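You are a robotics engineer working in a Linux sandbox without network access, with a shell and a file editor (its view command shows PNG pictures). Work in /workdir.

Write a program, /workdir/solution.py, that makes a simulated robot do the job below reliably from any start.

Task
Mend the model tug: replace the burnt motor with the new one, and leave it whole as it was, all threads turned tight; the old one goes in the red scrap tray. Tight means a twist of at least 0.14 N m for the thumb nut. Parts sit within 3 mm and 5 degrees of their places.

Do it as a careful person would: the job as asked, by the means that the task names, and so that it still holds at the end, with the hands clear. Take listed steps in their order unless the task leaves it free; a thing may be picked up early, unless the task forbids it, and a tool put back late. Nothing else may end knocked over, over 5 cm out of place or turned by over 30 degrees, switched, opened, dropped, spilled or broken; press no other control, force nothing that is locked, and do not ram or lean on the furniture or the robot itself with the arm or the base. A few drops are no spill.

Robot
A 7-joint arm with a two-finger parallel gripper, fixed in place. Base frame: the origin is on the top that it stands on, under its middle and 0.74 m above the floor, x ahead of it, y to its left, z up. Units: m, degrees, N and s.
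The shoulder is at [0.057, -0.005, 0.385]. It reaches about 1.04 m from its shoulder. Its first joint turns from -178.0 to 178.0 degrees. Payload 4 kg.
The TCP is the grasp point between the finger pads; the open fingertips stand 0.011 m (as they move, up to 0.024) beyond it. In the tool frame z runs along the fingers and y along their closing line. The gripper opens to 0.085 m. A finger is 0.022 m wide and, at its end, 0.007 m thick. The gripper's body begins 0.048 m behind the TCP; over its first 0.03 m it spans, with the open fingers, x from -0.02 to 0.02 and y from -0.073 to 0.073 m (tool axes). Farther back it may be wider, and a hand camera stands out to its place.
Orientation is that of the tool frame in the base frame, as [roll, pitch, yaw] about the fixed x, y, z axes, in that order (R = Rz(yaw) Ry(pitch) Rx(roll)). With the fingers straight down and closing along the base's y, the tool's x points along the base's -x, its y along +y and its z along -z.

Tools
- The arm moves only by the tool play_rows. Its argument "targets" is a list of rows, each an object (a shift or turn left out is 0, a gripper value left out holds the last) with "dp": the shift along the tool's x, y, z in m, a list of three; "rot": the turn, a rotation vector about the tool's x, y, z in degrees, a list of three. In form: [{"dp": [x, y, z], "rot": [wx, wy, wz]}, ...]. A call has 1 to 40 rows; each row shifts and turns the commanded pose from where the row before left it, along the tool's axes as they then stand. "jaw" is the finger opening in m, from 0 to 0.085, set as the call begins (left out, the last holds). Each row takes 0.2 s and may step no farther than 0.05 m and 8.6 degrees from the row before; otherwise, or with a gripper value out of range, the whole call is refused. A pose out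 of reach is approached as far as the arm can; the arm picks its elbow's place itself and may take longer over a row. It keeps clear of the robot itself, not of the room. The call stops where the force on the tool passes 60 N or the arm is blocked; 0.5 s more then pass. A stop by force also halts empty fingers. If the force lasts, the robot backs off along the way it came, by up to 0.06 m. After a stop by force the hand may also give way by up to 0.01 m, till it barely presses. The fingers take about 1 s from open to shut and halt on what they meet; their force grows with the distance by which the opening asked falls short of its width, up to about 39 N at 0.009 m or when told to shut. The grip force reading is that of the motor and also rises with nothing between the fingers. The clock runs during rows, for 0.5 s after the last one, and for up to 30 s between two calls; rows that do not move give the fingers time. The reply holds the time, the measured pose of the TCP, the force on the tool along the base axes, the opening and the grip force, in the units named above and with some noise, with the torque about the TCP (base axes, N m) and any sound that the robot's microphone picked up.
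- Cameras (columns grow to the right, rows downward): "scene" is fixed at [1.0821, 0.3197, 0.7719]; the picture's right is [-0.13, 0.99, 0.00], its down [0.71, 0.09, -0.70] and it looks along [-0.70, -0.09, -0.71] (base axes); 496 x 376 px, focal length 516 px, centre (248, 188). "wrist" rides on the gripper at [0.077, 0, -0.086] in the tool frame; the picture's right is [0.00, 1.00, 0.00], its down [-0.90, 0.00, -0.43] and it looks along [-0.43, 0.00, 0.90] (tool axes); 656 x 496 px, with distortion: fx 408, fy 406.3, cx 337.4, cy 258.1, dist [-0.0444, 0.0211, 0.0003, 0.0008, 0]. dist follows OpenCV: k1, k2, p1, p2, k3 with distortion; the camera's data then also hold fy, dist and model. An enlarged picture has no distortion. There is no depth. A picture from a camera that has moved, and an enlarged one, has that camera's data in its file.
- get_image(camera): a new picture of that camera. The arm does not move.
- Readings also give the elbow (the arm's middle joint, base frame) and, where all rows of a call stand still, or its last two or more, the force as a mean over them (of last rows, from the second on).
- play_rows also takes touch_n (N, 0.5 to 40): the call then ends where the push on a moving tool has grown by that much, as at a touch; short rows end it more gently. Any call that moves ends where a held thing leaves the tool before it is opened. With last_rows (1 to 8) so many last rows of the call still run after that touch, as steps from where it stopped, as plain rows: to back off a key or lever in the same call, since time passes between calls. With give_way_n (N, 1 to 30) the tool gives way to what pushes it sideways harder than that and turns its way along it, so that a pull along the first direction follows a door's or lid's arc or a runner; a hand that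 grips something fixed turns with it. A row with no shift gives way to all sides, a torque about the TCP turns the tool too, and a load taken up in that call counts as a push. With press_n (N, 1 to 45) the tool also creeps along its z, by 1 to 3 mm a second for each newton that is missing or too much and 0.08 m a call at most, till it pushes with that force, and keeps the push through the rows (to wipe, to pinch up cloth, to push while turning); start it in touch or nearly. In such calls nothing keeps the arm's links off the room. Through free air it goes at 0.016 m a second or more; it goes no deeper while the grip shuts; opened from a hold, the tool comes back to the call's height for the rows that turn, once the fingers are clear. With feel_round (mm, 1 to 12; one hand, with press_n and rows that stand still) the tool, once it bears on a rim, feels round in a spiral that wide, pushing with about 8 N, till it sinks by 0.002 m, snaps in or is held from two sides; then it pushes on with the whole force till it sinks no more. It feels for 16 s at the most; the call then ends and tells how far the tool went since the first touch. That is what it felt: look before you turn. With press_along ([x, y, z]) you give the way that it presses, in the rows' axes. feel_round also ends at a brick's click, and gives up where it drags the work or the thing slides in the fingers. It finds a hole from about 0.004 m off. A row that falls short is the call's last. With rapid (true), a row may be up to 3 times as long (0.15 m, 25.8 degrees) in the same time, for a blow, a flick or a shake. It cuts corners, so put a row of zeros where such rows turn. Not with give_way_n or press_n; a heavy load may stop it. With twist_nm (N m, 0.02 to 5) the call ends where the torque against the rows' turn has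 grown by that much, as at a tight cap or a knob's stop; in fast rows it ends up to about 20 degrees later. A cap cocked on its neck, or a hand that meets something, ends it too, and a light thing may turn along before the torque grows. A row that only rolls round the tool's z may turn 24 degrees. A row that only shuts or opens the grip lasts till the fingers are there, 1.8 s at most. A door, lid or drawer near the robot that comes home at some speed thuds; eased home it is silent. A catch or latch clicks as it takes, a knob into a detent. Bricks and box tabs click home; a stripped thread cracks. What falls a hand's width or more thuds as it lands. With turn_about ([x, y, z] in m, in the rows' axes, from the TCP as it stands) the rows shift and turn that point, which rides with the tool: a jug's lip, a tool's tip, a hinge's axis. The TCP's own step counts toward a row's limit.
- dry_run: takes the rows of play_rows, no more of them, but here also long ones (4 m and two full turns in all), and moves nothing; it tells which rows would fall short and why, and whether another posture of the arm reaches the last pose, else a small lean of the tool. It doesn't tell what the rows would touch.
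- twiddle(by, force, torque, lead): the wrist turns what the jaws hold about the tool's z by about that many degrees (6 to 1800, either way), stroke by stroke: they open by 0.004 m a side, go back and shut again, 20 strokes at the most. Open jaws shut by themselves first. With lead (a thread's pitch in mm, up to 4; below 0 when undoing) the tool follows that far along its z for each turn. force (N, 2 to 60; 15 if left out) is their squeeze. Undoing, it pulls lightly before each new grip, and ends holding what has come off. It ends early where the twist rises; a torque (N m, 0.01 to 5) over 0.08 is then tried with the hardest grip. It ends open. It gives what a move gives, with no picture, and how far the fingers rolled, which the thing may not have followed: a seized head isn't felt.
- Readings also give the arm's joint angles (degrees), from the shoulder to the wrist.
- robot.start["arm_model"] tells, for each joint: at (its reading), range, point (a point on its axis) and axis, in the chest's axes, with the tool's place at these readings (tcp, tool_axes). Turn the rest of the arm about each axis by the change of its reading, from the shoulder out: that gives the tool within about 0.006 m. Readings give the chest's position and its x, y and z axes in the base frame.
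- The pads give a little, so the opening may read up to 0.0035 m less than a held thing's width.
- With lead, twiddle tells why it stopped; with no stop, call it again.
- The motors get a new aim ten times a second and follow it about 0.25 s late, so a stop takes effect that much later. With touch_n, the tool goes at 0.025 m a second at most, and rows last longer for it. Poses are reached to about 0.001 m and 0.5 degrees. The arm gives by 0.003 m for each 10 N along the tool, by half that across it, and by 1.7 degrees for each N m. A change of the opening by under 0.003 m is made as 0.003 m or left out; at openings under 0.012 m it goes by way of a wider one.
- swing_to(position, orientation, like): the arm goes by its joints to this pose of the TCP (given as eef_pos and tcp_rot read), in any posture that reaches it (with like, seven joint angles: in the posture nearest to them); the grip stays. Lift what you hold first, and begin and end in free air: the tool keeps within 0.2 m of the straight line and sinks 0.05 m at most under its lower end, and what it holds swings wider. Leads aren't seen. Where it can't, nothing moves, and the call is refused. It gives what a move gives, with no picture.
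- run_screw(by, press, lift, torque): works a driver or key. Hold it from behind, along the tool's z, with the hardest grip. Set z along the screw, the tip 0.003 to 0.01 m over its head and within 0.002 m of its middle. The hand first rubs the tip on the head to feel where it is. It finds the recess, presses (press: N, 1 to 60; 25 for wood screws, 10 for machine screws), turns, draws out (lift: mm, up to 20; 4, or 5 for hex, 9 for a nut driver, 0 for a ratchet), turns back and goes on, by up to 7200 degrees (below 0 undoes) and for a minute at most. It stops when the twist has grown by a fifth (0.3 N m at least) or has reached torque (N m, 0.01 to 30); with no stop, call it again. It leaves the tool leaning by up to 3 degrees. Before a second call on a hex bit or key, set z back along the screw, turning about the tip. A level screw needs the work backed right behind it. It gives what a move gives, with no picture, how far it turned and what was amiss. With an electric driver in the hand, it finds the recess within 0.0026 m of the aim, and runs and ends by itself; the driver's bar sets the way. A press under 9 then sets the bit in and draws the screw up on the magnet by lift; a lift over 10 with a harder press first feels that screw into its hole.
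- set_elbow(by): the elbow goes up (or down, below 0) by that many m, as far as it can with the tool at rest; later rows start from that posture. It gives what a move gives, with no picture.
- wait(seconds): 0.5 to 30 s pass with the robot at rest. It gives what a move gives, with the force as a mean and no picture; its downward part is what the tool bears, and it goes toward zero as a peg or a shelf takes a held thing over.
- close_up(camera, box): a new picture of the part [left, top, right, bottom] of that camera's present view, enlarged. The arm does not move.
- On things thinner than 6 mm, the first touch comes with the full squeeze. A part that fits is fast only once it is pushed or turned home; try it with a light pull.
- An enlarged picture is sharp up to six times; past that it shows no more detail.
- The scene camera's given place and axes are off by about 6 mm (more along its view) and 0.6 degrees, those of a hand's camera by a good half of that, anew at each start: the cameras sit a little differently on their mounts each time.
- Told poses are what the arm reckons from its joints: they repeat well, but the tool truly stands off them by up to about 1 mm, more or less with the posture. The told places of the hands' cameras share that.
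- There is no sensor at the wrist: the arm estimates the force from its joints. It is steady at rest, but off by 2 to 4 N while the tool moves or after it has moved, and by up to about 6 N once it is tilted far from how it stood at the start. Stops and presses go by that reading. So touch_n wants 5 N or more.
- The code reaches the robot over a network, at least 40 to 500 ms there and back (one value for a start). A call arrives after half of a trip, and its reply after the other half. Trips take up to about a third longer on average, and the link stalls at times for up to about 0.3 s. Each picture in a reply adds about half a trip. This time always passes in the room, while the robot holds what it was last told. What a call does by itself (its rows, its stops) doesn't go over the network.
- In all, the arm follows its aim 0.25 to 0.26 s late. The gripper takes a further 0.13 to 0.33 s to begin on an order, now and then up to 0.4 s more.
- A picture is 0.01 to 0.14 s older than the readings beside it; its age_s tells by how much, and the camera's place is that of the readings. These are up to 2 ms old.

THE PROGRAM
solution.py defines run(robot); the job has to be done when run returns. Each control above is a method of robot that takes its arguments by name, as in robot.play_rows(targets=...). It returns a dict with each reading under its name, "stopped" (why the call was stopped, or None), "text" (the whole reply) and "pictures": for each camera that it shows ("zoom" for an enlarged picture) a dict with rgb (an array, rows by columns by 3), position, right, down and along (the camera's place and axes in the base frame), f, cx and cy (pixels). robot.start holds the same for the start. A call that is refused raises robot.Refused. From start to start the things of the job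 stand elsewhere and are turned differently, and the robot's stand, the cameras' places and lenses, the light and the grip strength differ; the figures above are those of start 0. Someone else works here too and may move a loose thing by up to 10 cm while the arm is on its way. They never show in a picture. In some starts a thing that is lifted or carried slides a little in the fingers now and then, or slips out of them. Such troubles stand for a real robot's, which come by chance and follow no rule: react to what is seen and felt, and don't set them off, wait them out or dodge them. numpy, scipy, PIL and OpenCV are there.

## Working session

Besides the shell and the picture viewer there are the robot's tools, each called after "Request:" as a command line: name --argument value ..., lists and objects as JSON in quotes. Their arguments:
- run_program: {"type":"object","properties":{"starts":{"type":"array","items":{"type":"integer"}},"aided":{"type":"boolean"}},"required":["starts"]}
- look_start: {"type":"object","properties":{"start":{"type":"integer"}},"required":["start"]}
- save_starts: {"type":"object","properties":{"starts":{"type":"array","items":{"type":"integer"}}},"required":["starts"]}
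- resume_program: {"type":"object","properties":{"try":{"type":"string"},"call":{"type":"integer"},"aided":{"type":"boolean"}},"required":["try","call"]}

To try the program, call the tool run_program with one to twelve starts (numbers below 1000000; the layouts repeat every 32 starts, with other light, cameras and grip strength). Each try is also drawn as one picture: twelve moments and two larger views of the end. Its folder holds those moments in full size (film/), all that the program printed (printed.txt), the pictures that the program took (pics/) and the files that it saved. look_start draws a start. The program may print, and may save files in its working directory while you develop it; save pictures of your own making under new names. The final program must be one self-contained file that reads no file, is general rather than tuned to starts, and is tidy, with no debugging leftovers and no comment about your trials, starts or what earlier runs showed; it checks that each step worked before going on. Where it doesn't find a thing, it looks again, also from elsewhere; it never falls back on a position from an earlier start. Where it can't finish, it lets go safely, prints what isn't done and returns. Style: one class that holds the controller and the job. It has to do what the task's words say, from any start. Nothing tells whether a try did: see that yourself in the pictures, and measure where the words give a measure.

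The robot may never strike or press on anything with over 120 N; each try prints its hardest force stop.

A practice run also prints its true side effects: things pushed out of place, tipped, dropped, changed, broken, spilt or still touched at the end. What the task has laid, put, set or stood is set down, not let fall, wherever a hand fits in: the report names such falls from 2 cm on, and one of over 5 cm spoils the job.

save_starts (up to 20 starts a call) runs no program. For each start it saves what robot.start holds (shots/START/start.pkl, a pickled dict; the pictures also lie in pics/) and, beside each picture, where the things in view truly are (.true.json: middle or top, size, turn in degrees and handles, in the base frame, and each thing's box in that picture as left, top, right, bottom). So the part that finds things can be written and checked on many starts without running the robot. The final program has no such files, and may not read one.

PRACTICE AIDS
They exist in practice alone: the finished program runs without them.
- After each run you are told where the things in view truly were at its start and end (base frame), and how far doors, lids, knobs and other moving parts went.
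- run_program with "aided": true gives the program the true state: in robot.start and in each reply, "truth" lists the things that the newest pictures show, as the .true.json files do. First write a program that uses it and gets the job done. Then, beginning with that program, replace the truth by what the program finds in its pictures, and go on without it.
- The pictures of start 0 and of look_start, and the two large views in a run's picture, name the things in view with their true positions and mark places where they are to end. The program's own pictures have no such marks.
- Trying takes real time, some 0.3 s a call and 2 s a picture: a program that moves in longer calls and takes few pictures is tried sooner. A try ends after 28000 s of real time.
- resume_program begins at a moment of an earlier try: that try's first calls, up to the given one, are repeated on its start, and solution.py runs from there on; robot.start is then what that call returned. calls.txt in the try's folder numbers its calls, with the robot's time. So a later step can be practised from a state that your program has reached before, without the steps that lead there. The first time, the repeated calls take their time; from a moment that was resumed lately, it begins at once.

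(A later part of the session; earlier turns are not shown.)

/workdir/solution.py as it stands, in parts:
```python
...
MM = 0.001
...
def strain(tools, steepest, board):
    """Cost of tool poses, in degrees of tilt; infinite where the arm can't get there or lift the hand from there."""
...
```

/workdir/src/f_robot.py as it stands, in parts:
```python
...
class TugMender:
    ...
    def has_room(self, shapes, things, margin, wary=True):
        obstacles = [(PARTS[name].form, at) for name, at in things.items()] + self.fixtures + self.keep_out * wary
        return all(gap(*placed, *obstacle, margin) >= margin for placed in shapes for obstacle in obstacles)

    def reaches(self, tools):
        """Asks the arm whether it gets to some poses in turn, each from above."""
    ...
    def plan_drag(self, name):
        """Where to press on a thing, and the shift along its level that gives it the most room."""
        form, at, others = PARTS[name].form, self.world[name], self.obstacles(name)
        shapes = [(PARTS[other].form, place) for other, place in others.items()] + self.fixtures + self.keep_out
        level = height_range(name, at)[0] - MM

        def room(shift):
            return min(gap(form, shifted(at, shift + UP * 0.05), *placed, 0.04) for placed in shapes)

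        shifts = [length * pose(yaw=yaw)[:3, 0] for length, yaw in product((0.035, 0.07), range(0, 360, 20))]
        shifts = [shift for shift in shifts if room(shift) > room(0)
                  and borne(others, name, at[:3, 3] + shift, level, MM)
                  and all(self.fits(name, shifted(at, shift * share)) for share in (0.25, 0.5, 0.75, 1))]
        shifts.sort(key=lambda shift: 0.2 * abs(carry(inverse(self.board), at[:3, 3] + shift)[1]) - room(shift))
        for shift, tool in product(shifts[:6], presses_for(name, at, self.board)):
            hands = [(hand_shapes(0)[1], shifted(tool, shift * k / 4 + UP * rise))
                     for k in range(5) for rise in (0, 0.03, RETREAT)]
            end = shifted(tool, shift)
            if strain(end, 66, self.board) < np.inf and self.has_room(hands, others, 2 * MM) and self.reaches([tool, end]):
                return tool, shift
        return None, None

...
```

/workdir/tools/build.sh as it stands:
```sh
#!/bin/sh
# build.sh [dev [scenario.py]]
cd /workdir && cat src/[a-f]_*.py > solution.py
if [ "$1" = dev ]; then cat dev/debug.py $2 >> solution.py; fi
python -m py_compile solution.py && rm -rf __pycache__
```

```bash
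cd /workdir && cat src/a_geometry.py src/e_planning.py
```

```text
"""Replaces the burnt motor of the model tug and closes the tug again.

Every thing is modelled as a few convex prisms.  The same models serve to find
and measure things in the pictures and to plan grips that touch nothing else.
Poses are 4 x 4 matrices in metres; the shapes are written down in millimetres.
"""
from contextlib import suppress
from functools import cache
from itertools import islice, product
from types import SimpleNamespace

import cv2
import numpy as np
from numpy.linalg import inv as inverse
from scipy.optimize import least_squares
from scipy.spatial.transform import Rotation

MM = 0.001
UP = np.array([0.0, 0.0, 1.0])

# For each tint: log(red / green) and log(blue / green) against the mat's, their tolerance, the range of
# log brightness against the mat's, and the way in RGB in which it stands out from what is around it.
TINTS = {
    "mat": (0.0, 0.0, 0.10, -1.2, 0.8, (0, 0, 0)),
    "white": (0.29, 0.07, 0.11, -0.75, 3.0, (1, 1, 2)),
    "steel": (0.29, 0.07, 0.14, -5.0, 3.0, (0, 0, 0)),
    "dark": (0.35, 0.06, 0.16, -5.0, -0.35, (-1, -1, -1)),
    "wood": (0.47, -0.13, 0.13, -1.2, 0.8, (0, 0, 0)),
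    "brown": (0.64, -0.02, 0.16, -1.8, 0.4, (0, 0, 0)),
    "yellow": (0.50, -0.66, 0.23, -1.3, 1.2, (1, 0, -1)),
    "brass": (0.46, -0.54, 0.19, -1.3, 3.0, (1, 0, -1)),
    "polished": (0.40, -0.54, 0.35, -2.5, 3.0, (0, 0, 0)),
    "blue": (-0.10, 0.45, 0.17, -1.5, 1.0, (-1, 0, 1)),
    "red": (0.90, 0.09, 0.22, -1.8, 0.6, (1, -1, 0)),
}


# ---------------------------------------------------------------- poses

def pose(x=0.0, y=0.0, z=0.0, roll=0.0, pitch=0.0, yaw=0.0):
    result = np.eye(4)
    result[:3, :3] = Rotation.from_euler("xyz", [roll, pitch, yaw], degrees=True).as_matrix()
    result[:3, 3] = x, y, z
    return result


def nudge(step):
    """Pose from a shift (m) and a rotation vector (rad)."""
    result = np.eye(4)
    result[:3, :3] = cv2.Rodrigues(np.array(step[3:], float))[0]
    result[:3, 3] = step[:3]
    return result


def carry(at, points):
    return points @ at[:3, :3].T + at[:3, 3]


def shifted(at, shift):
    result = at.copy()
    result[:3, 3] += shift
    return result


def raised(at, height):
    return shifted(at, UP * height)


def at_height(at, height):
    return raised(at, height - at[2, 3])


def spun(at, turn):
    """The pose turned on the spot, about the fixed axes."""
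    return shifted(turn @ shifted(at, -at[:3, 3]), at[:3, 3])


def turned(at, angle):
    return spun(at, pose(yaw=angle))


def leant(old, new):
    """The least turn that takes one direction to another."""
    return nudge(np.r_[0, 0, 0, unit(np.cross(old, new)) * np.arccos(np.clip(old @ new, -1, 1))])


def lean(at):
    """Angle of a pose's z axis from straight up."""
    return np.degrees(np.arccos(np.clip(at[2, 2], -1, 1)))


def bearing(points):
    return np.degrees(np.arctan2(points[..., 1], points[..., 0]))


def distance(a, b):
    return np.linalg.norm(a[:3, 3] - b[:3, 3])


def turn_between(a, b):
    return np.degrees(Rotation.from_matrix(a[:3, :3].T @ b[:3, :3]).magnitude())


def wrap(angle):
    return (angle + 180.0) % 360.0 - 180.0


def unit(vectors):
    return vectors / (np.linalg.norm(vectors, axis=-1, keepdims=True) + 1e-12)


def ranked(guesses):
    """Some (likeness, pose) pairs, the best first."""
    return sorted(guesses, key=lambda guess: -guess[0])


def best(guesses):
    return (ranked(guesses) or [(0.0, None)])[0]


# ---------------------------------------------------------------- solids

def prism(outline, low, high, tint=None, sides=None, at=np.eye(4), seen=True):
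    """Convex outline (counter-clockwise, mm) drawn out along z.

    tint is the colour of the two ends and sides that of the wall ("" where it
    mirrors its surroundings).  Unless seen, its edges are not looked for.
    """
    outline = np.array(outline, float) * MM
    count = len(outline)
    rings = [carry(at, np.c_[outline, np.full(count, z * MM)]) for z in (low, high)]
    up = at[:3, 2]
    walls = unit(np.cross(np.roll(rings[0], -1, 0) - rings[0], up))
    faces = [(np.array([rings[0][i - 1], rings[0][i], rings[1][i], rings[1][i - 1]]), walls[i - 1],
              tint if sides is None else sides) for i in range(count)]
    bottom, top = (rings[0], -up, tint), (rings[1], up, tint)
    edges = []
    for i in range(count):
        edges += [(rings[0][i - 1], rings[0][i], faces[i], bottom), (rings[1][i - 1], rings[1][i], faces[i], top),
                  (rings[0][i - 1], rings[1][i - 1], faces[i], faces[i - 1])]
    return SimpleNamespace(edges=edges, faces=faces + [bottom, top], seen=seen, corners=np.vstack(rings))


def rectangle(x0, x1, y0, y1):
    (x0, x1), (y0, y1) = sorted((x0, x1)), sorted((y0, y1))
    return [(x0, y0), (x1, y0), (x1, y1), (x0, y1)]


def box(x0, x1, y0, y1, *args, **options):
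    return prism(rectangle(x0, x1, y0, y1), *args, **options)


def circle(radius, x=0.0, y=0.0, corners=24):
    angles = np.arange(corners) * 2 * np.pi / corners
    return np.c_[x + radius * np.cos(angles), y + radius * np.sin(angles)]


def rod(a, b, radius, tint):
    a, b = np.array(a, float), np.array(b, float)
    at = pose(*a * MM, 0, 90, np.degrees(np.arctan2(b[1] - a[1], b[0] - a[0])))
    solid = prism(circle(radius, corners=14), 0, np.linalg.norm(b - a), tint, at=at)
    solid.edges = solid.edges[2::3]
    return solid


def mark(outline, height, at, tint=None):
    """A patch or a hollow on a face at this height; its rim is seen like a low ridge, from one side only."""
    solid = prism(outline, height - 0.5, height + 0.1, tint, "", at=at)
    solid.edges = [(a, b, *[(None, unit(top[1] + slope * wall[1]), None) for slope in (0.3, -0.3)])
                   for a, b, wall, top in solid.edges[1::3]]
    return solid


def spread(corners, normal, spacing):
    """Points that cover a convex face evenly."""
    middle = corners.mean(0)
    u = unit(corners[1] - corners[0])
    axes = np.array([u, np.cross(normal, u)])
    flat = (corners - middle) @ axes.T
    lines = []
    for low, high in zip(flat.min(0), flat.max(0)):
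        count = max(1, round((high - low) / spacing))
        lines.append(low + (np.arange(count) + 0.5) * (high - low) / count)
    grid = np.array(list(product(*lines)))
    inside = [cv2.pointPolygonTest(flat.astype(np.float32), tuple(p), False) >= 0 for p in grid]
    return middle + grid[inside] @ axes


def shape(solids, spacing):
    """Gathers solids into planes, points along their edges and points on their skin."""
    planes, first, rim, skin, outer = [], [], [], [], []
    for solid in solids:
        first.append(len(planes))
        planes += [np.r_[normal, -normal @ corners[0]] for corners, normal, _ in solid.faces]
        outer.append(solid.corners)
        for a, b, left, right in solid.edges:
            length = np.linalg.norm(b - a)
            count = max(1, round(length / (spacing * MM)))
            points = a + np.outer((np.arange(count) + 0.5) / count, b - a)
            outer.append(points)
            if solid.seen:
                weight = min(1.0, length / (spacing * MM))
                keys = [TINTS[face[2]][5] if face[2] else (0, 0, 0) for face in (left, right)]
                rim += [np.r_[p, unit(b - a), left[1], right[1], weight, keys[0], keys[1]] for p in points]
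        for corners, normal, tint in solid.faces:
            if tint:
                skin += [(p, normal, tint) for p in spread(corners, normal, 2 * spacing * MM)]
    rim = np.array(rim).reshape(-1, 19)
    outer = np.vstack(outer)
    return SimpleNamespace(
        planes=np.array(planes), first=np.array(first), outer=outer,
        low=outer.min(0), high=outer.max(0), corners=[solid.corners for solid in solids],
        rim=rim[:, :3], along=rim[:, 3:6], left=rim[:, 6:9], right=rim[:, 9:12], weight=rim[:, 12],
        left_key=rim[:, 13:16], right_key=rim[:, 16:19],
        sharp=(rim[:, 6:9] * rim[:, 9:12]).sum(1) < 0.85,
        skin=np.array([s[0] for s in skin]).reshape(-1, 3),
        outward=np.array([s[1] for s in skin]).reshape(-1, 3),
        tints=np.array([list(TINTS).index(s[2]) for s in skin], int))


def clearance(points, form, at):
    """Rough distance of each point from a shape; below zero inside it."""
    heights = carry(inverse(at), points) @ form.planes[:, :3].T + form.planes[:, 3]
    return np.maximum.reduceat(heights, form.first, 1).min(1)


def hidden(points, eye, form, at, swell):
    """Tells for each point whether a shape, swollen by so much, hides it from the eye."""
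    back = inverse(at)
    near = carry(back, points) @ form.planes[:, :3].T + form.planes[:, 3] - swell
    far = form.planes[:, :3] @ carry(back, eye) + form.planes[:, 3] - swell
    cross = near / np.where(near == far, 1e-12, near - far)
    enter = np.where(near > 0, np.where(far < 0, cross, 2.0), 0.0)
    leave = np.where((near <= 0) & (far > 0), cross, 1.0)
    return (np.maximum.reduceat(enter, form.first, 1)
            < np.minimum.reduceat(leave, form.first, 1)).any(1)


def gap(form, at, other, other_at, limit):
    """Rough distance between two shapes, where it is less than limit."""
    for a, a_at, b, b_at in ((form, at, other, other_at), (other, other_at, form, at)):
        points = carry(inverse(b_at) @ a_at, a.outer)
        near = points[((points > b.low - limit) & (points < b.high + limit)).all(1)]
        if len(near):
            limit = min(limit, clearance(near, b, np.eye(4)).min())
            if limit <= 0:
                break
    return limit


def resting(form, at, level):
    """The pose moved up or down till the shape's lowest point is at a level."""
    return raised(at, level - carry(at, form.outer)[:, 2].min())


# ---------------------------------------------------------------- planning

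SHOULDER = np.array([0.06, 0.0, 0.385])
UPPER_ARM, FOREARM, WRIST_BEHIND_TCP, ARM_RADIUS = 0.421, 0.314, 0.3095, 0.046
HAND_CAMERA = np.array([0.077, 0.0, -0.086])
MAST = np.array([-0.03, 0.167, 0.0])
ROBOT_STAND = shape([prism(circle(115, corners=16), 0, 63), box(-115, 124, -130, 225, 62, 105),
                     prism(circle(70, 60, 0, 8), 105, 450), prism(circle(45, *MAST[:2] / MM, 8), 105, 700)], 12)
# The way from behind the robot's mast to its front, with the hand drawn in over the shoulder: the tool's distance
# from the shoulder, its height over it and the joint angles.
ROUND_THE_MAST = [(0.2, -0.005, [165, -13, 0, 123, 0, 70, 90]), (0.06, 0.155, [165, -34, 0, 102, 0, 111, 90]),
                  (0.06, 0.155, [60, -34, 0, 102, 0, 111, 90]), (0.2, -0.005, [60, -13, 0, 123, 0, 70, 90])]
# The repair board that the tug stands on, the table, and the room that the arm leaves to the leaflet and to the
# wall with its shelf.
BOARD = shape([box(-380, 380, -210, 150, 0, 10)], 50)
TABLE = shape([box(-900, 900, -900, 900, -50, 0)], 100)
LEAFLET = shape([prism([(160, 0), (420, 0), (420, 275), (352, 275)], -300, 360, at=ALONG_X)], 30)
SHELF = shape([prism([(315, 735), (330, 720), (540, 560), (900, 560), (900, 1200), (315, 1200)], -900, 900, at=ALONG_X),
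               box(-900, 900, 540, 900, 0, 560)], 200)
CELL = 0.01
CELLS = np.array([[(x * CELL, y * CELL, MAT_TOP) for x in range(-36, 37)] for y in range(-24, 25)])
SEARCH_GRID = np.array([(x * CELL, y * CELL, 0.02) for x in range(-45, 46, 5) for y in range(-25, 16, 5)])
SLANTS = np.array([pose(pitch=tilt) for tilt in np.unique(np.outer((1, -1), (0, 8, 16, 24, 32, 39, 45, 51, 58, 64)))])


def twist(tools):
    """Heading of tools that point more or less down."""
    return np.degrees(np.arctan2(tools[..., 1, 0] + tools[..., 0, 1], tools[..., 0, 0] - tools[..., 1, 1]))


def wrist(tools):
    return tools[..., :3, 3] - WRIST_BEHIND_TCP * tools[..., :3, 2] - SHOULDER


def last_joint(tools):
    """About the angle at which the arm's last joint stands for these tool poses."""
    return wrap(twist(tools) - bearing(wrist(tools)))


def high_elbow(ends):
    """Where the elbow is at its highest for some places of the wrist, both from the shoulder."""
    line, span = unit(ends), np.clip(np.linalg.norm(ends, axis=-1, keepdims=True), 0.2, 0.73)
    along = (span ** 2 + UPPER_ARM ** 2 - FOREARM ** 2) / (2 * span)
    return along * line + np.sqrt(UPPER_ARM ** 2 - along ** 2) * unit(UP - line * line[..., 2:])


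def strain(tools, steepest, board):
    """Cost of tool poses, in degrees of tilt; infinite where the arm can't get there or lift the hand from there."""
    tilt = np.degrees(np.arccos(np.clip(-tools[..., 2, 2], -1, 1)))
    place, roll = wrist(tools), abs(last_joint(tools))
    far, near = (np.linalg.norm(np.maximum(place, (-1, -1, low)), axis=-1) for low in (-1, 0))
    bent_back = (np.cross(unit(place - high_elbow(place)), unit(np.cross(UP, place))) * tools[..., :3, 2]).sum(-1)
    elbows = SHOULDER + high_elbow(place + UP * np.maximum(0.22 - tools[..., 2, 3:], 0))
    room = clearance(elbows.reshape(-1, 3), SHELF, board).reshape(tilt.shape) - ARM_RADIUS
    cost = (tilt + 2 * np.maximum(tilt - 46, 0) + 0.1 * roll + np.maximum(roll - 150, 0) + 80 * np.maximum(bent_back, 0)
            + 500 * (np.maximum(0.28 - near, 0) + np.maximum(far - 0.69, 0) + np.maximum(0.12 - room, 0)))
    return np.where((tilt <= steepest) & (near > 0.25) & (far < 0.72) & (room > 0.04), cost, np.inf)


def posture(model, angles):
    """The tool's pose at some joint angles, with a point on each joint's axis and its direction (chest's axes)."""
    at, points, axes = np.eye(4), [], []
    for point, axis, angle in zip(np.array(model["point"]), unit(np.array(model["axis"])), angles - model["at"]):
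        points.append(carry(at, point))
        axes.append(at[:3, :3] @ axis)
        turn = nudge(np.r_[0, 0, 0, axis * np.radians(angle)])
        at = at @ shifted(turn, point - carry(turn, point))
    tool = pose(*model["tcp"])
    tool[:3, :3] = np.transpose(model["tool_axes"])
    return at @ tool, np.array(points), np.array(axes)


def forecast(model, reading, path):
    """Where elbow and wrist will be at each pose of a path; the arm goes with the least turning of its joints."""
    angles, chest = np.array(reading["joint angles"]), np.array(reading["chest position"])
    (low, high), joints = np.transpose(model["range"]), []
    for target in path:
        for _ in range(5):
            tool, points, axes = posture(model, angles)
            miss = np.r_[(target - tool)[:3, 3] - chest, cv2.Rodrigues(target[:3, :3] @ tool[:3, :3].T)[0][:, 0]]
            lever = np.c_[np.cross(axes, tool[:3, 3] - points), axes]
            for _ in range(3):
                step = np.degrees(lever @ np.linalg.solve(lever.T @ lever + 1e-4 * np.eye(6), miss))
                step /= max(1.0, abs(step).max() / 17)
                lever[(angles + step < low) | (angles + step > high)] = 0
            angles = np.clip(angles + step, low, high)
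        joints.append(chest + points[[3, 5]])
    return np.swapaxes(joints, 0, 1)


def lowest_tip(tools, width):
    """Height of the lowest corner of the fingertips."""
    return (tools[..., 2, 3] + tip_reach(width) * tools[..., 2, 2] - 0.011 * abs(tools[..., 2, 0])
            - (width / 2 + 0.0073) * abs(tools[..., 2, 1]))


def between(start, target, joint, count):
    """Poses on the way round the arm's foot to a target; the last joint, now at joint, stays in its range."""
    joint = joint + wrap(last_joint(start) - joint)
    turn = last_joint(target) - joint + wrap(bearing(wrist(target)) - bearing(wrist(start)))
    a, b = shifted(start, -SHOULDER), shifted(target, -SHOULDER)
    swing = wrap(bearing(b[:3, 3]) - bearing(a[:3, 3]))
    way = []
    for share in np.arange(1, count + 1) / count:
        mixed = (1 - share) * pose(yaw=swing * share) @ a + share * pose(yaw=swing * (share - 1)) @ b
        at = leant(-UP, unit(mixed[:3, 2])) @ pose(roll=180, yaw=twist(start) + turn * share)
        way.append(shifted(at, SHOULDER + mixed[:3, 3]))
    return way


def alike(tools, other):
    return (abs(tools - other) < (0.3, 0.3, 0.3, 0.01)).all((-2, -1))


def in_steps(start, path, step, turn):
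    """Poses from a start through some others, at most so many metres and degrees apart."""
    poses = [start]
    for target in path:
        change = inverse(start) @ target
        whole = np.r_[change[:3, 3], Rotation.from_matrix(change[:3, :3]).as_rotvec()]
        count = int(max(distance(start, target) / step, turn_between(start, target) / turn)) + 1
        poses += [start @ nudge(whole * k / count) for k in range(1, count)] + [target]
        start = target
    return poses


def rows_through(poses):
    return [{"dp": change[:3, 3].tolist(), "rot": Rotation.from_matrix(change[:3, :3]).as_rotvec(degrees=True).tolist()}
            for change in inverse(poses[:-1]) @ poses[1:]]


def grips_for(name, at):
    """All ways to pinch a thing where it lies, each with the tool's pose in the thing's frame."""
    thing, floor, grips = PARTS[name], height_range(name, at)[0], []
    signs = (1,) if thing.twins is ROUND else (1, -1)
    for (axis, width, centre, bites, cost), twin, sign in product(thing.pinches, thing.twins, signs):
        across = sign * (np.cross(UP, at[:3, 0]) if axis is None else (at @ twin)[:3, axis])
        if np.linalg.norm(across[:2]) < 0.66:
            continue
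        across, middle = unit(across), carry(at @ twin, np.multiply(centre, MM))
        down = unit(across * across[2] - UP)
        upright = np.eye(4)
        upright[:3] = np.c_[np.cross(across, down), across, down, middle]
        for slanted, bite, aside in product(upright @ SLANTS, bites, (0, 5, -5)):
            tool = shifted(slanted, slanted[:3, :3] @ (aside * MM, 0, bite * MM - tip_reach(width * MM)))
            spared = max(0.0, floor + 1.3 * MM - lowest_tip(tool, width * MM))
            left, off_centre = bite + spared * tool[2, 2] / MM, abs(aside + spared * tool[2, 0] / MM)
            if left > -1 and off_centre < 10:
                grips.append(SimpleNamespace(at=inverse(at) @ raised(tool, spared), twin=twin, width=width * MM,
                                             cost=cost + 3 * (bites[0] - left) + off_centre))
    return grips


def placing_costs(name, poses, grips, tools, rolls, seated, board):
    """For each pose and grip: the cost of setting a thing down so, and how far the fingers keep it off the ground."""
    floors = np.array([[height_range(name, at)[0]] for at in poses])
    drops = np.maximum(floors + 1.2 * MM - lowest_tip(tools, np.array([grip.width for grip in grips])), 0)
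    costs = 4000 * drops + strain(tools, 30 if seated else 66, board) + 0.1 * abs(last_joint(tools) - rolls)
    return np.where(drops < (0.002 if seated else 0.006), costs, np.inf), drops


def presses_for(name, at, board):
    """Tool poses at which the lowest edge of the shut fingertips bears on top of a thing, the easiest first."""
    form = PARTS[name].form
    tops = carry(at, form.skin)[form.outward @ at[2, :3] > 0.7]
    tops = tops[tops[:, 2] > tops[:, 2].max(initial=0) - 4 * MM]
    tools, costs = [], []
    for top, tilt, yaw in product(tops[::1 + len(tops) // 40], (0, 15, 30, 45), range(0, 360, 30)):
        tools.append(pose(*top, 0, tilt, yaw) @ pose(roll=180) @ pose(-0.011 * (tilt > 0), 0, -tip_reach(0)))
        costs.append(strain(tools[-1], 66, board) + 4000 * np.linalg.norm((top - at[:3, 3])[:2]))
    return [tools[index] for index in np.argsort(costs) if np.isfinite(costs[index])]


def mat_in_view(view, points):
    """Tells which points are seen to be bare mat."""
    pixels = project(view, points)
    inside = in_frame(view, pixels, 4)
    u, v = np.round(pixels[inside]).astype(int).T
    inside[inside] = tint_likeness(view, view.rgb[v, u])[0] > 0.5
    return inside


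def footprint(name, at, origin, size):
    """Mask of the board's cells that a thing covers; origin is the cell of the board's origin."""
    mask = np.zeros(size, np.uint8)
    cells = carry(at, PARTS[name].form.outer)[:, :2] / CELL + origin
    return cv2.fillConvexPoly(mask, cv2.convexHull(np.round(cells).astype(np.int32)), 1)


def free_spots(name, at, ways, world, board, bare):
    """Places on the bare mat for a thing to lie in some ways, clear of all else: (cost, pose)."""
    def want_of_room(blocked, wanted):
        room = CELL * cv2.distanceTransform((blocked == 0).astype(np.uint8), cv2.DIST_L2, 5)
        return np.where(blocked, 1e6, 1000 * np.maximum(wanted - room, 0))

    crowding = want_of_room(~bare, 0.025) + sum(
        want_of_room(footprint(other, inverse(board) @ place, -CELLS[0, 0, :2] / CELL, bare.shape),
                     0.05 if other == "hull" else 0.065) for other, place in world.items())
    points = carry(board, CELLS)
    trouble = (100 * np.linalg.norm(points[..., :2] - at[:2, 3], axis=-1)
               + 500 * np.maximum(abs(np.linalg.norm((points - SHOULDER)[..., :2], axis=-1) - 0.48) - 0.15, 0))
    if tipped(name, at) > 45:
        # It is best turned over on the side away from the leaflet, where the hand can lean.
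        trouble += 200 * abs(CELLS[..., 1] + 0.11)
    spots = []
    for way in ways:
        costs = trouble + cv2.dilate(crowding, footprint(name, way, (9, 9), (19, 19)))
        for _ in range(4):
            cost, _, cell, _ = cv2.minMaxLoc(costs)
            cv2.circle(costs, cell, 8, 1e6, -1)
            if cost < 1e6:
                place = resting(PARTS[name].form, board @ shifted(way, CELLS[cell[1], cell[0]]), MAT_TOP)
                askance = abs(wrap(bearing(place[:3, 0]) - bearing(place[:3, 3] - SHOULDER)))
                spots.append((cost + 3 * tipped(name, way) + 0.12 * askance * (PARTS[name].twins is not ROUND), place))
    return spots
```

```bash
cd /workdir && PYTHONPATH=tools python - <<'EOF'
import re
p='src/f_robot.py'
s=open(p).read()
old="""            if strain(end, 66, self.board) < np.inf and self.has_room(hands, others, 2 * MM) and self.reaches([tool, end]):
"""
new="""            if (strain(end, 66, self.board) < np.inf and self.has_room(hands, others, 2 * MM)
                    and self.reaches([tool, end])):
"""
assert old in s
open(p,'w').write(s.replace(old,new))
EOF
tools/build.sh && awk 'length>120' solution.py; ls dev tools; cat dev/sc_toss.py; echo ------; cat dev/sc_drop.py; echo -----; cat dev/debug.py
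```

```text
dev:
arm.py
base.py
bundle.py
check.py
crop.py
debug.py
dim.pkl
flips0.pkl
flips1.pkl
geo.py
kin.py
lib.py
mk1025.py
mkset.py
mock.py
models.py
mounts.pkl
plain.py
sc_1025.py
sc_drag.py
sc_drop.py
sc_elbow.py
sc_house.py
sc_probe.py
sc_pull.py
sc_rolls.py
sc_room.py
sc_setel.py
sc_slips.py
sc_tight.py
sc_toss.py
t_drops.py
t_flip.py
t_flip2.py
t_flips.py
t_flipshow.py
t_house.py
t_kdrops.py
t_kin.py
t_nut.py
t_nut2.py
t_nut3.py
t_nut4.py
t_replay.py
t_seek.py
t_track.py
t_tug.py

tools:
build.sh
ed.py
ends.py
grid.py
inside.py
kd.sh
mk.sh
mont.py
show.py
studs.py
tab.py
def scenario(m):
    """lets parts fall at random over the hull, several times, and recovers them"""
    rng=np.random.default_rng(int(abs(sum(m.robot.start['joint angles']))*10)+int(m.robot.start['pictures']['scene']['rgb'].sum()%1000)+SEED)
    def toss(name,x,y,z):
        mv=m.plan(name,'aside'); m.pick(name,mv[0])
        goal=turned(m.things()[name],rng.uniform(-25,25)); goal[:3,3]=carry(m.board,np.array([x,y,z]))
        m.travel(goal@inverse(m.load[name])); det('DROP',name,_rel(m.things()[name]))
        m.let_go(m.width+0.012); m.lose(name); m.robot.wait(seconds=1.5); m.find_missing()
        print(name,_rel(m.world[name]),end=' '); t=m.reply['t']
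        m.bring(name,'aside'); print('ok %.0fs'%(m.reply['t']-t))
    u=rng.uniform; side=lambda:rng.choice([-1,1])
    m.insist(m.survey,4); m.move_deckhouse('aside'); m.bring('fore nut','aside')
    try:
        for k in range(3): toss('fore nut',u(-.1,.1),side()*u(0.01,.06),.135)
    except RuntimeError as e: print('FAIL',e); m.missing.clear()
    if m.held: return m.stand_clear()
    m.bring('aft nut','aside'); m.bring('clamp','aside')
    try:
        for k in range(2): toss('clamp',u(-.1,.1),side()*u(.045,.09),.135)
    except RuntimeError as e: print('FAIL',e)
    m.stand_clear()
SEED=0
------
def scenario(m):
    """opens the jaws in mid-carry on a few legs, to test the recovery"""
    rng=np.random.default_rng(int(abs(sum(m.robot.start['joint angles']))*10)+int(m.robot.start['pictures']['scene']['rgb'].sum()%1000)+SEED)
    todo=[LEGS[i] for i in rng.permutation(len(LEGS))[:COUNT]]; print('drops',todo)
    state={}; put=m.put; move=m.move
    def put2(name,parent,place):
        seated=parent==SEATS[name][0] and distance(place,SEATS[name][1])<0.01
        leg=(name,'in' if seated else 'out')
        if leg in todo: todo.remove(leg); state['armed']=rng.uniform(0.05,0.95)
        return put(name,parent,place)
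    def move2(path,step=0.035,**o):
        if 'armed' in state and m.held and len(path)>1:
            k=int(state.pop('armed')*len(path))
            if k: move(path[:k],step)
            det('DROP',m.held,_rel(m.things()[m.held])); w=m.width
            move(path[k:k+2],step,jaw=min(0.085,w+0.012)); m.robot.wait(seconds=0.5); m.set_jaw(0.0)
        return move(path,step,**o)
    m.put,m.move=put2,move2
    m.run()
SEED=0; COUNT=3
LEGS=[('fore nut','out'),('aft nut','out'),('clamp','out'),('burnt motor','out'),('new motor','in'),('clamp','in'),('fore nut','in'),('aft nut','in'),('deckhouse','out'),('deckhouse','in')]
-----


# ======== DEV ONLY ========
import pickle, time, traceback, warnings; warnings.filterwarnings("ignore", "Gimbal")
np.set_printoptions(precision=1, suppress=True, linewidth=200)
_F = open('detail.txt', 'w'); _LOG = []; _S = {}
def det(*a): print('%6.1f' % _S['m'].reply['t'], *a, file=_F, flush=True)
def _rel(at):
    m = _S['m']; b = np.eye(4) if m.board is None else m.board
    if at is None: return None
    d = inverse(b) @ at
    return '(%.1f %.1f %.1f|%.1f %.1f %.1f)' % (*d[:3, 3] * 1000, *Rotation.from_matrix(d[:3, :3]).as_euler('xyz', degrees=True))
def _fmt(x):
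    if isinstance(x, np.ndarray) and x.shape == (4, 4): return _rel(x)
    if isinstance(x, SimpleNamespace): return 'grip w%.0f c%.0f' % (x.width * 1000, getattr(x, 'cost', 0)) if hasattr(x, 'width') else '#%d' % x.n if hasattr(x, 'n') else '.'
    if isinstance(x, (float, np.floating)): return '%.4g' % x
    if isinstance(x, (tuple, list)): return '[' + ' '.join(str(_fmt(y)) for y in x[:4]) + ']'
    if isinstance(x, dict): return ''
    return x
_NAMES = {'tug deckhouse': ('deckhouse', (0, 0, -0.0045)), 'thumb nut': ('nut', (0, 0, 0)), 'blue motor clamp': ('clamp', (0, 0, 0)), 'new motor': ('new motor', (0.0055, 0, 0)), 'burnt motor': ('burnt motor', (0.0055, 0, 0)), 'tug hull': ('hull', (0, 0, -0.062))}
def _wrap(owner, name, extra=None):
    f = owner[name] if isinstance(owner, dict) else getattr(owner, name)
    def g(*a, **k):
        t = time.process_time(); b = a if isinstance(owner, dict) else a[1:]
        if name == 'track' and _S.get('in'): return f(*a, **k)
        _S['in'] = name == 'seek'
        try: r = f(*a, **k); _S['in'] = False
        except BaseException as e:
            det(name, *map(_fmt, b), '!!', repr(e)[:150]); raise
        t = time.process_time() - t
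        det(name, *map(_fmt, b), '->', _fmt(sorted(r, key=lambda g: -g[0])[:3] if name == 'seek' else r), extra(_S['m']) if extra else '', 'cpu%.0f' % t if t > 1.5 else ''); return r
    if isinstance(owner, dict): owner[name] = g
    else: setattr(owner, name, g)
_look = TugMender.look
def _look2(m, camera='wrist'):
    r = m.note(m.robot.get_image(camera=camera)); real = m.robot
    m.robot = SimpleNamespace(get_image=lambda camera: r)
    try: v = _look(m, camera)
    finally: m.robot = real
    p = dict(r['pictures'][camera]); p['rgb'] = cv2.imencode('.png', p['rgb'])[1]; v.n = len(_LOG)
    _LOG.append(dict(tag='%.0f' % m.reply['t'], pic=p, p=m.tool[:3, 3], R=m.tool[:3, :3], o=m.opening, truth=r.get('truth'), things=m.things(), mount=m.mount, board=m.board, held=m.held))
    return v
TugMender.look = _look2
_note = TugMender.note
def _note2(m, r):
    _S['m'] = m; _note(m, r)
    if r.get('sound'): det('SOUND', r['sound'])
    if r.get('stopped') and 'as much as was asked' not in r['stopped']: det('STOP', r['stopped'][:120])
    if 'out of reach, approached as far as the arm can' in r: det('SHORT', r['out of reach, approached as far as the arm can'])
    return r
TugMender.note = _note2
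_play = TugMender.play
def _play2(m, rows, end, **o):
    j = m.reply['joint angles']
    try: return _play(m, rows, end, **o)
    except InterruptedError as e:
        if 'get there' in str(e): det('ASTRAY', _rel(m.tool), 'wanted', _rel(end), 'rows', len(rows), j, m.reply['joint angles'], m.reply['text'][:300].replace('\n', ' '))
        raise
TugMender.play = _play2
_roll = TugMender.roll
def _roll2(m, angle, *a, **k):
    r = _roll(m, angle, *a, **k)
    if angle == 13: _S.setdefault('seq', []).append('%.1f:%.2f' % (m.opening * 1000, m.reply['moment'][2]))
    return r
TugMender.roll = _roll2
for n in ('track', 'track_held', 'seek', 'find_tug', 'calibrate'): _wrap(globals(), n)
for n in ('plan', 'pick', 'put', 'see_nut', 'unscrew', 'locate', 'bring', 'lift', 'take_up', 'drag', 'plan_drag', 'swing'): _wrap(TugMender, n)
_wrap(TugMender, 'lower', lambda m: str(m.reply['wrist_force']))
_wrap(TugMender, 'tighten', lambda m: ' '.join(_S.pop('seq', [])))
_wrap(TugMender, 'travel', lambda m: 'j3 %.0f j5 %.0f j6 %.0f j7 %.0f pred %.0f' % (*[m.reply['joint angles'][k] for k in (2,4,5,6)], last_joint(m.tool)))
_reach = TugMender.reaches
def _reach2(m, tools):
    r = _reach(m, tools)
    if not r: det('unreachable', _fmt(tools))
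    return r
TugMender.reaches = _reach2
_K=np.linspace(0,1,14)[:,None]; _LQ=np.array([(x,.165+.193*t,.265*t) for x in np.linspace(-.25,.33,30) for t in np.linspace(0,1,16)])
def _gaps(m):
    s,e,w=carry(inverse(m.board),np.array([SHOULDER,m.reply['elbow'],SHOULDER+wrist(m.tool)])); X=np.r_[s+_K*(e-s),e+_K*(w-e)]
    return 1000*np.array([np.hypot(np.maximum(.34-X[:,1],0),np.maximum(.745-X[:,2],0)).min()-.046,np.linalg.norm(X[:,None]-_LQ,axis=2).min()-.046,.565-X[:,1].max()-.046,e[2]])
def _note3(m,r):
    _note2(m,r)
    if m.bare.any(): _S['gaps']=np.minimum(_S.get('gaps',999),_gaps(m))
    return r
TugMender.note=_note3
_move=TugMender.move
def _move2(m,path,step=0.035,**o):
    if 'touch_n' in o or m.board is None: return _move(m,path,step,**o)
    e=forecast(m.robot.start['arm_model'],m.reply,in_steps(m.aim,path,step,8.0))[0][-1]; r=_move(m,path,step,**o)
    d=1000*np.linalg.norm(e-m.reply['elbow']); _S['miss']=max(_S.get('miss',0),d)
    if d>15: det('FORECAST off %.0f mm'%d,m.reply['joint angles'])
    return r
TugMender.move=_move2
_ARM={'at': [14.86, 28.29, -25.77, 75.7, 12.09, 78.69, 139.66], 'range': [[-175.0, 175.0], [-126.0, 126.0], [-175.0, 175.0], [2.0, 145.0], [-175.0, 175.0], [-117.0, 117.0], [-175.0, 175.0]], 'point': [[0.06, 0.0, -0.1283], [0.0614, -0.0052, 0.0], [0.1594, 0.0142, 0.1853], [0.2519, 0.0447, 0.3718], [0.404, 0.1818, 0.3323], [0.4831, 0.2492, 0.3115], [0.4829, 0.2494, 0.1441]], 'axis': [[0.0, 0.0, 1.0], [-0.2565, 0.9666, 0.0], [-0.4581, -0.1216, -0.8805], [-0.6009, 0.7723, 0.206], [-0.7478, -0.6343, 0.1961], [-0.6467, 0.7627, 0.0008], [0.0005, -0.0006, 1.0]], 'slides': [False, False, False, False, False, False, False], 'tcp': [0.4828, 0.2495, 0.002], 'tool_axes': [[-1.0, 0.0008, 0.0005], [0.0008, 1.0, 0.0006], [-0.0005, 0.0006, -1.0]]}
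def run(robot):
    robot.start.setdefault('arm_model',_ARM)
    m = TugMender(robot)
    try: (scenario(m) if 'scenario' in globals() else m.run())
    except Exception: traceback.print_exc(limit=-4)
    finally: pickle.dump(_LOG, open('log.pkl', 'wb')); print('t', m.reply['t'], 'pics', len(_LOG), 'gaps', _S.get('gaps'), 'forecast miss %.0f'%_S.get('miss',0))
```

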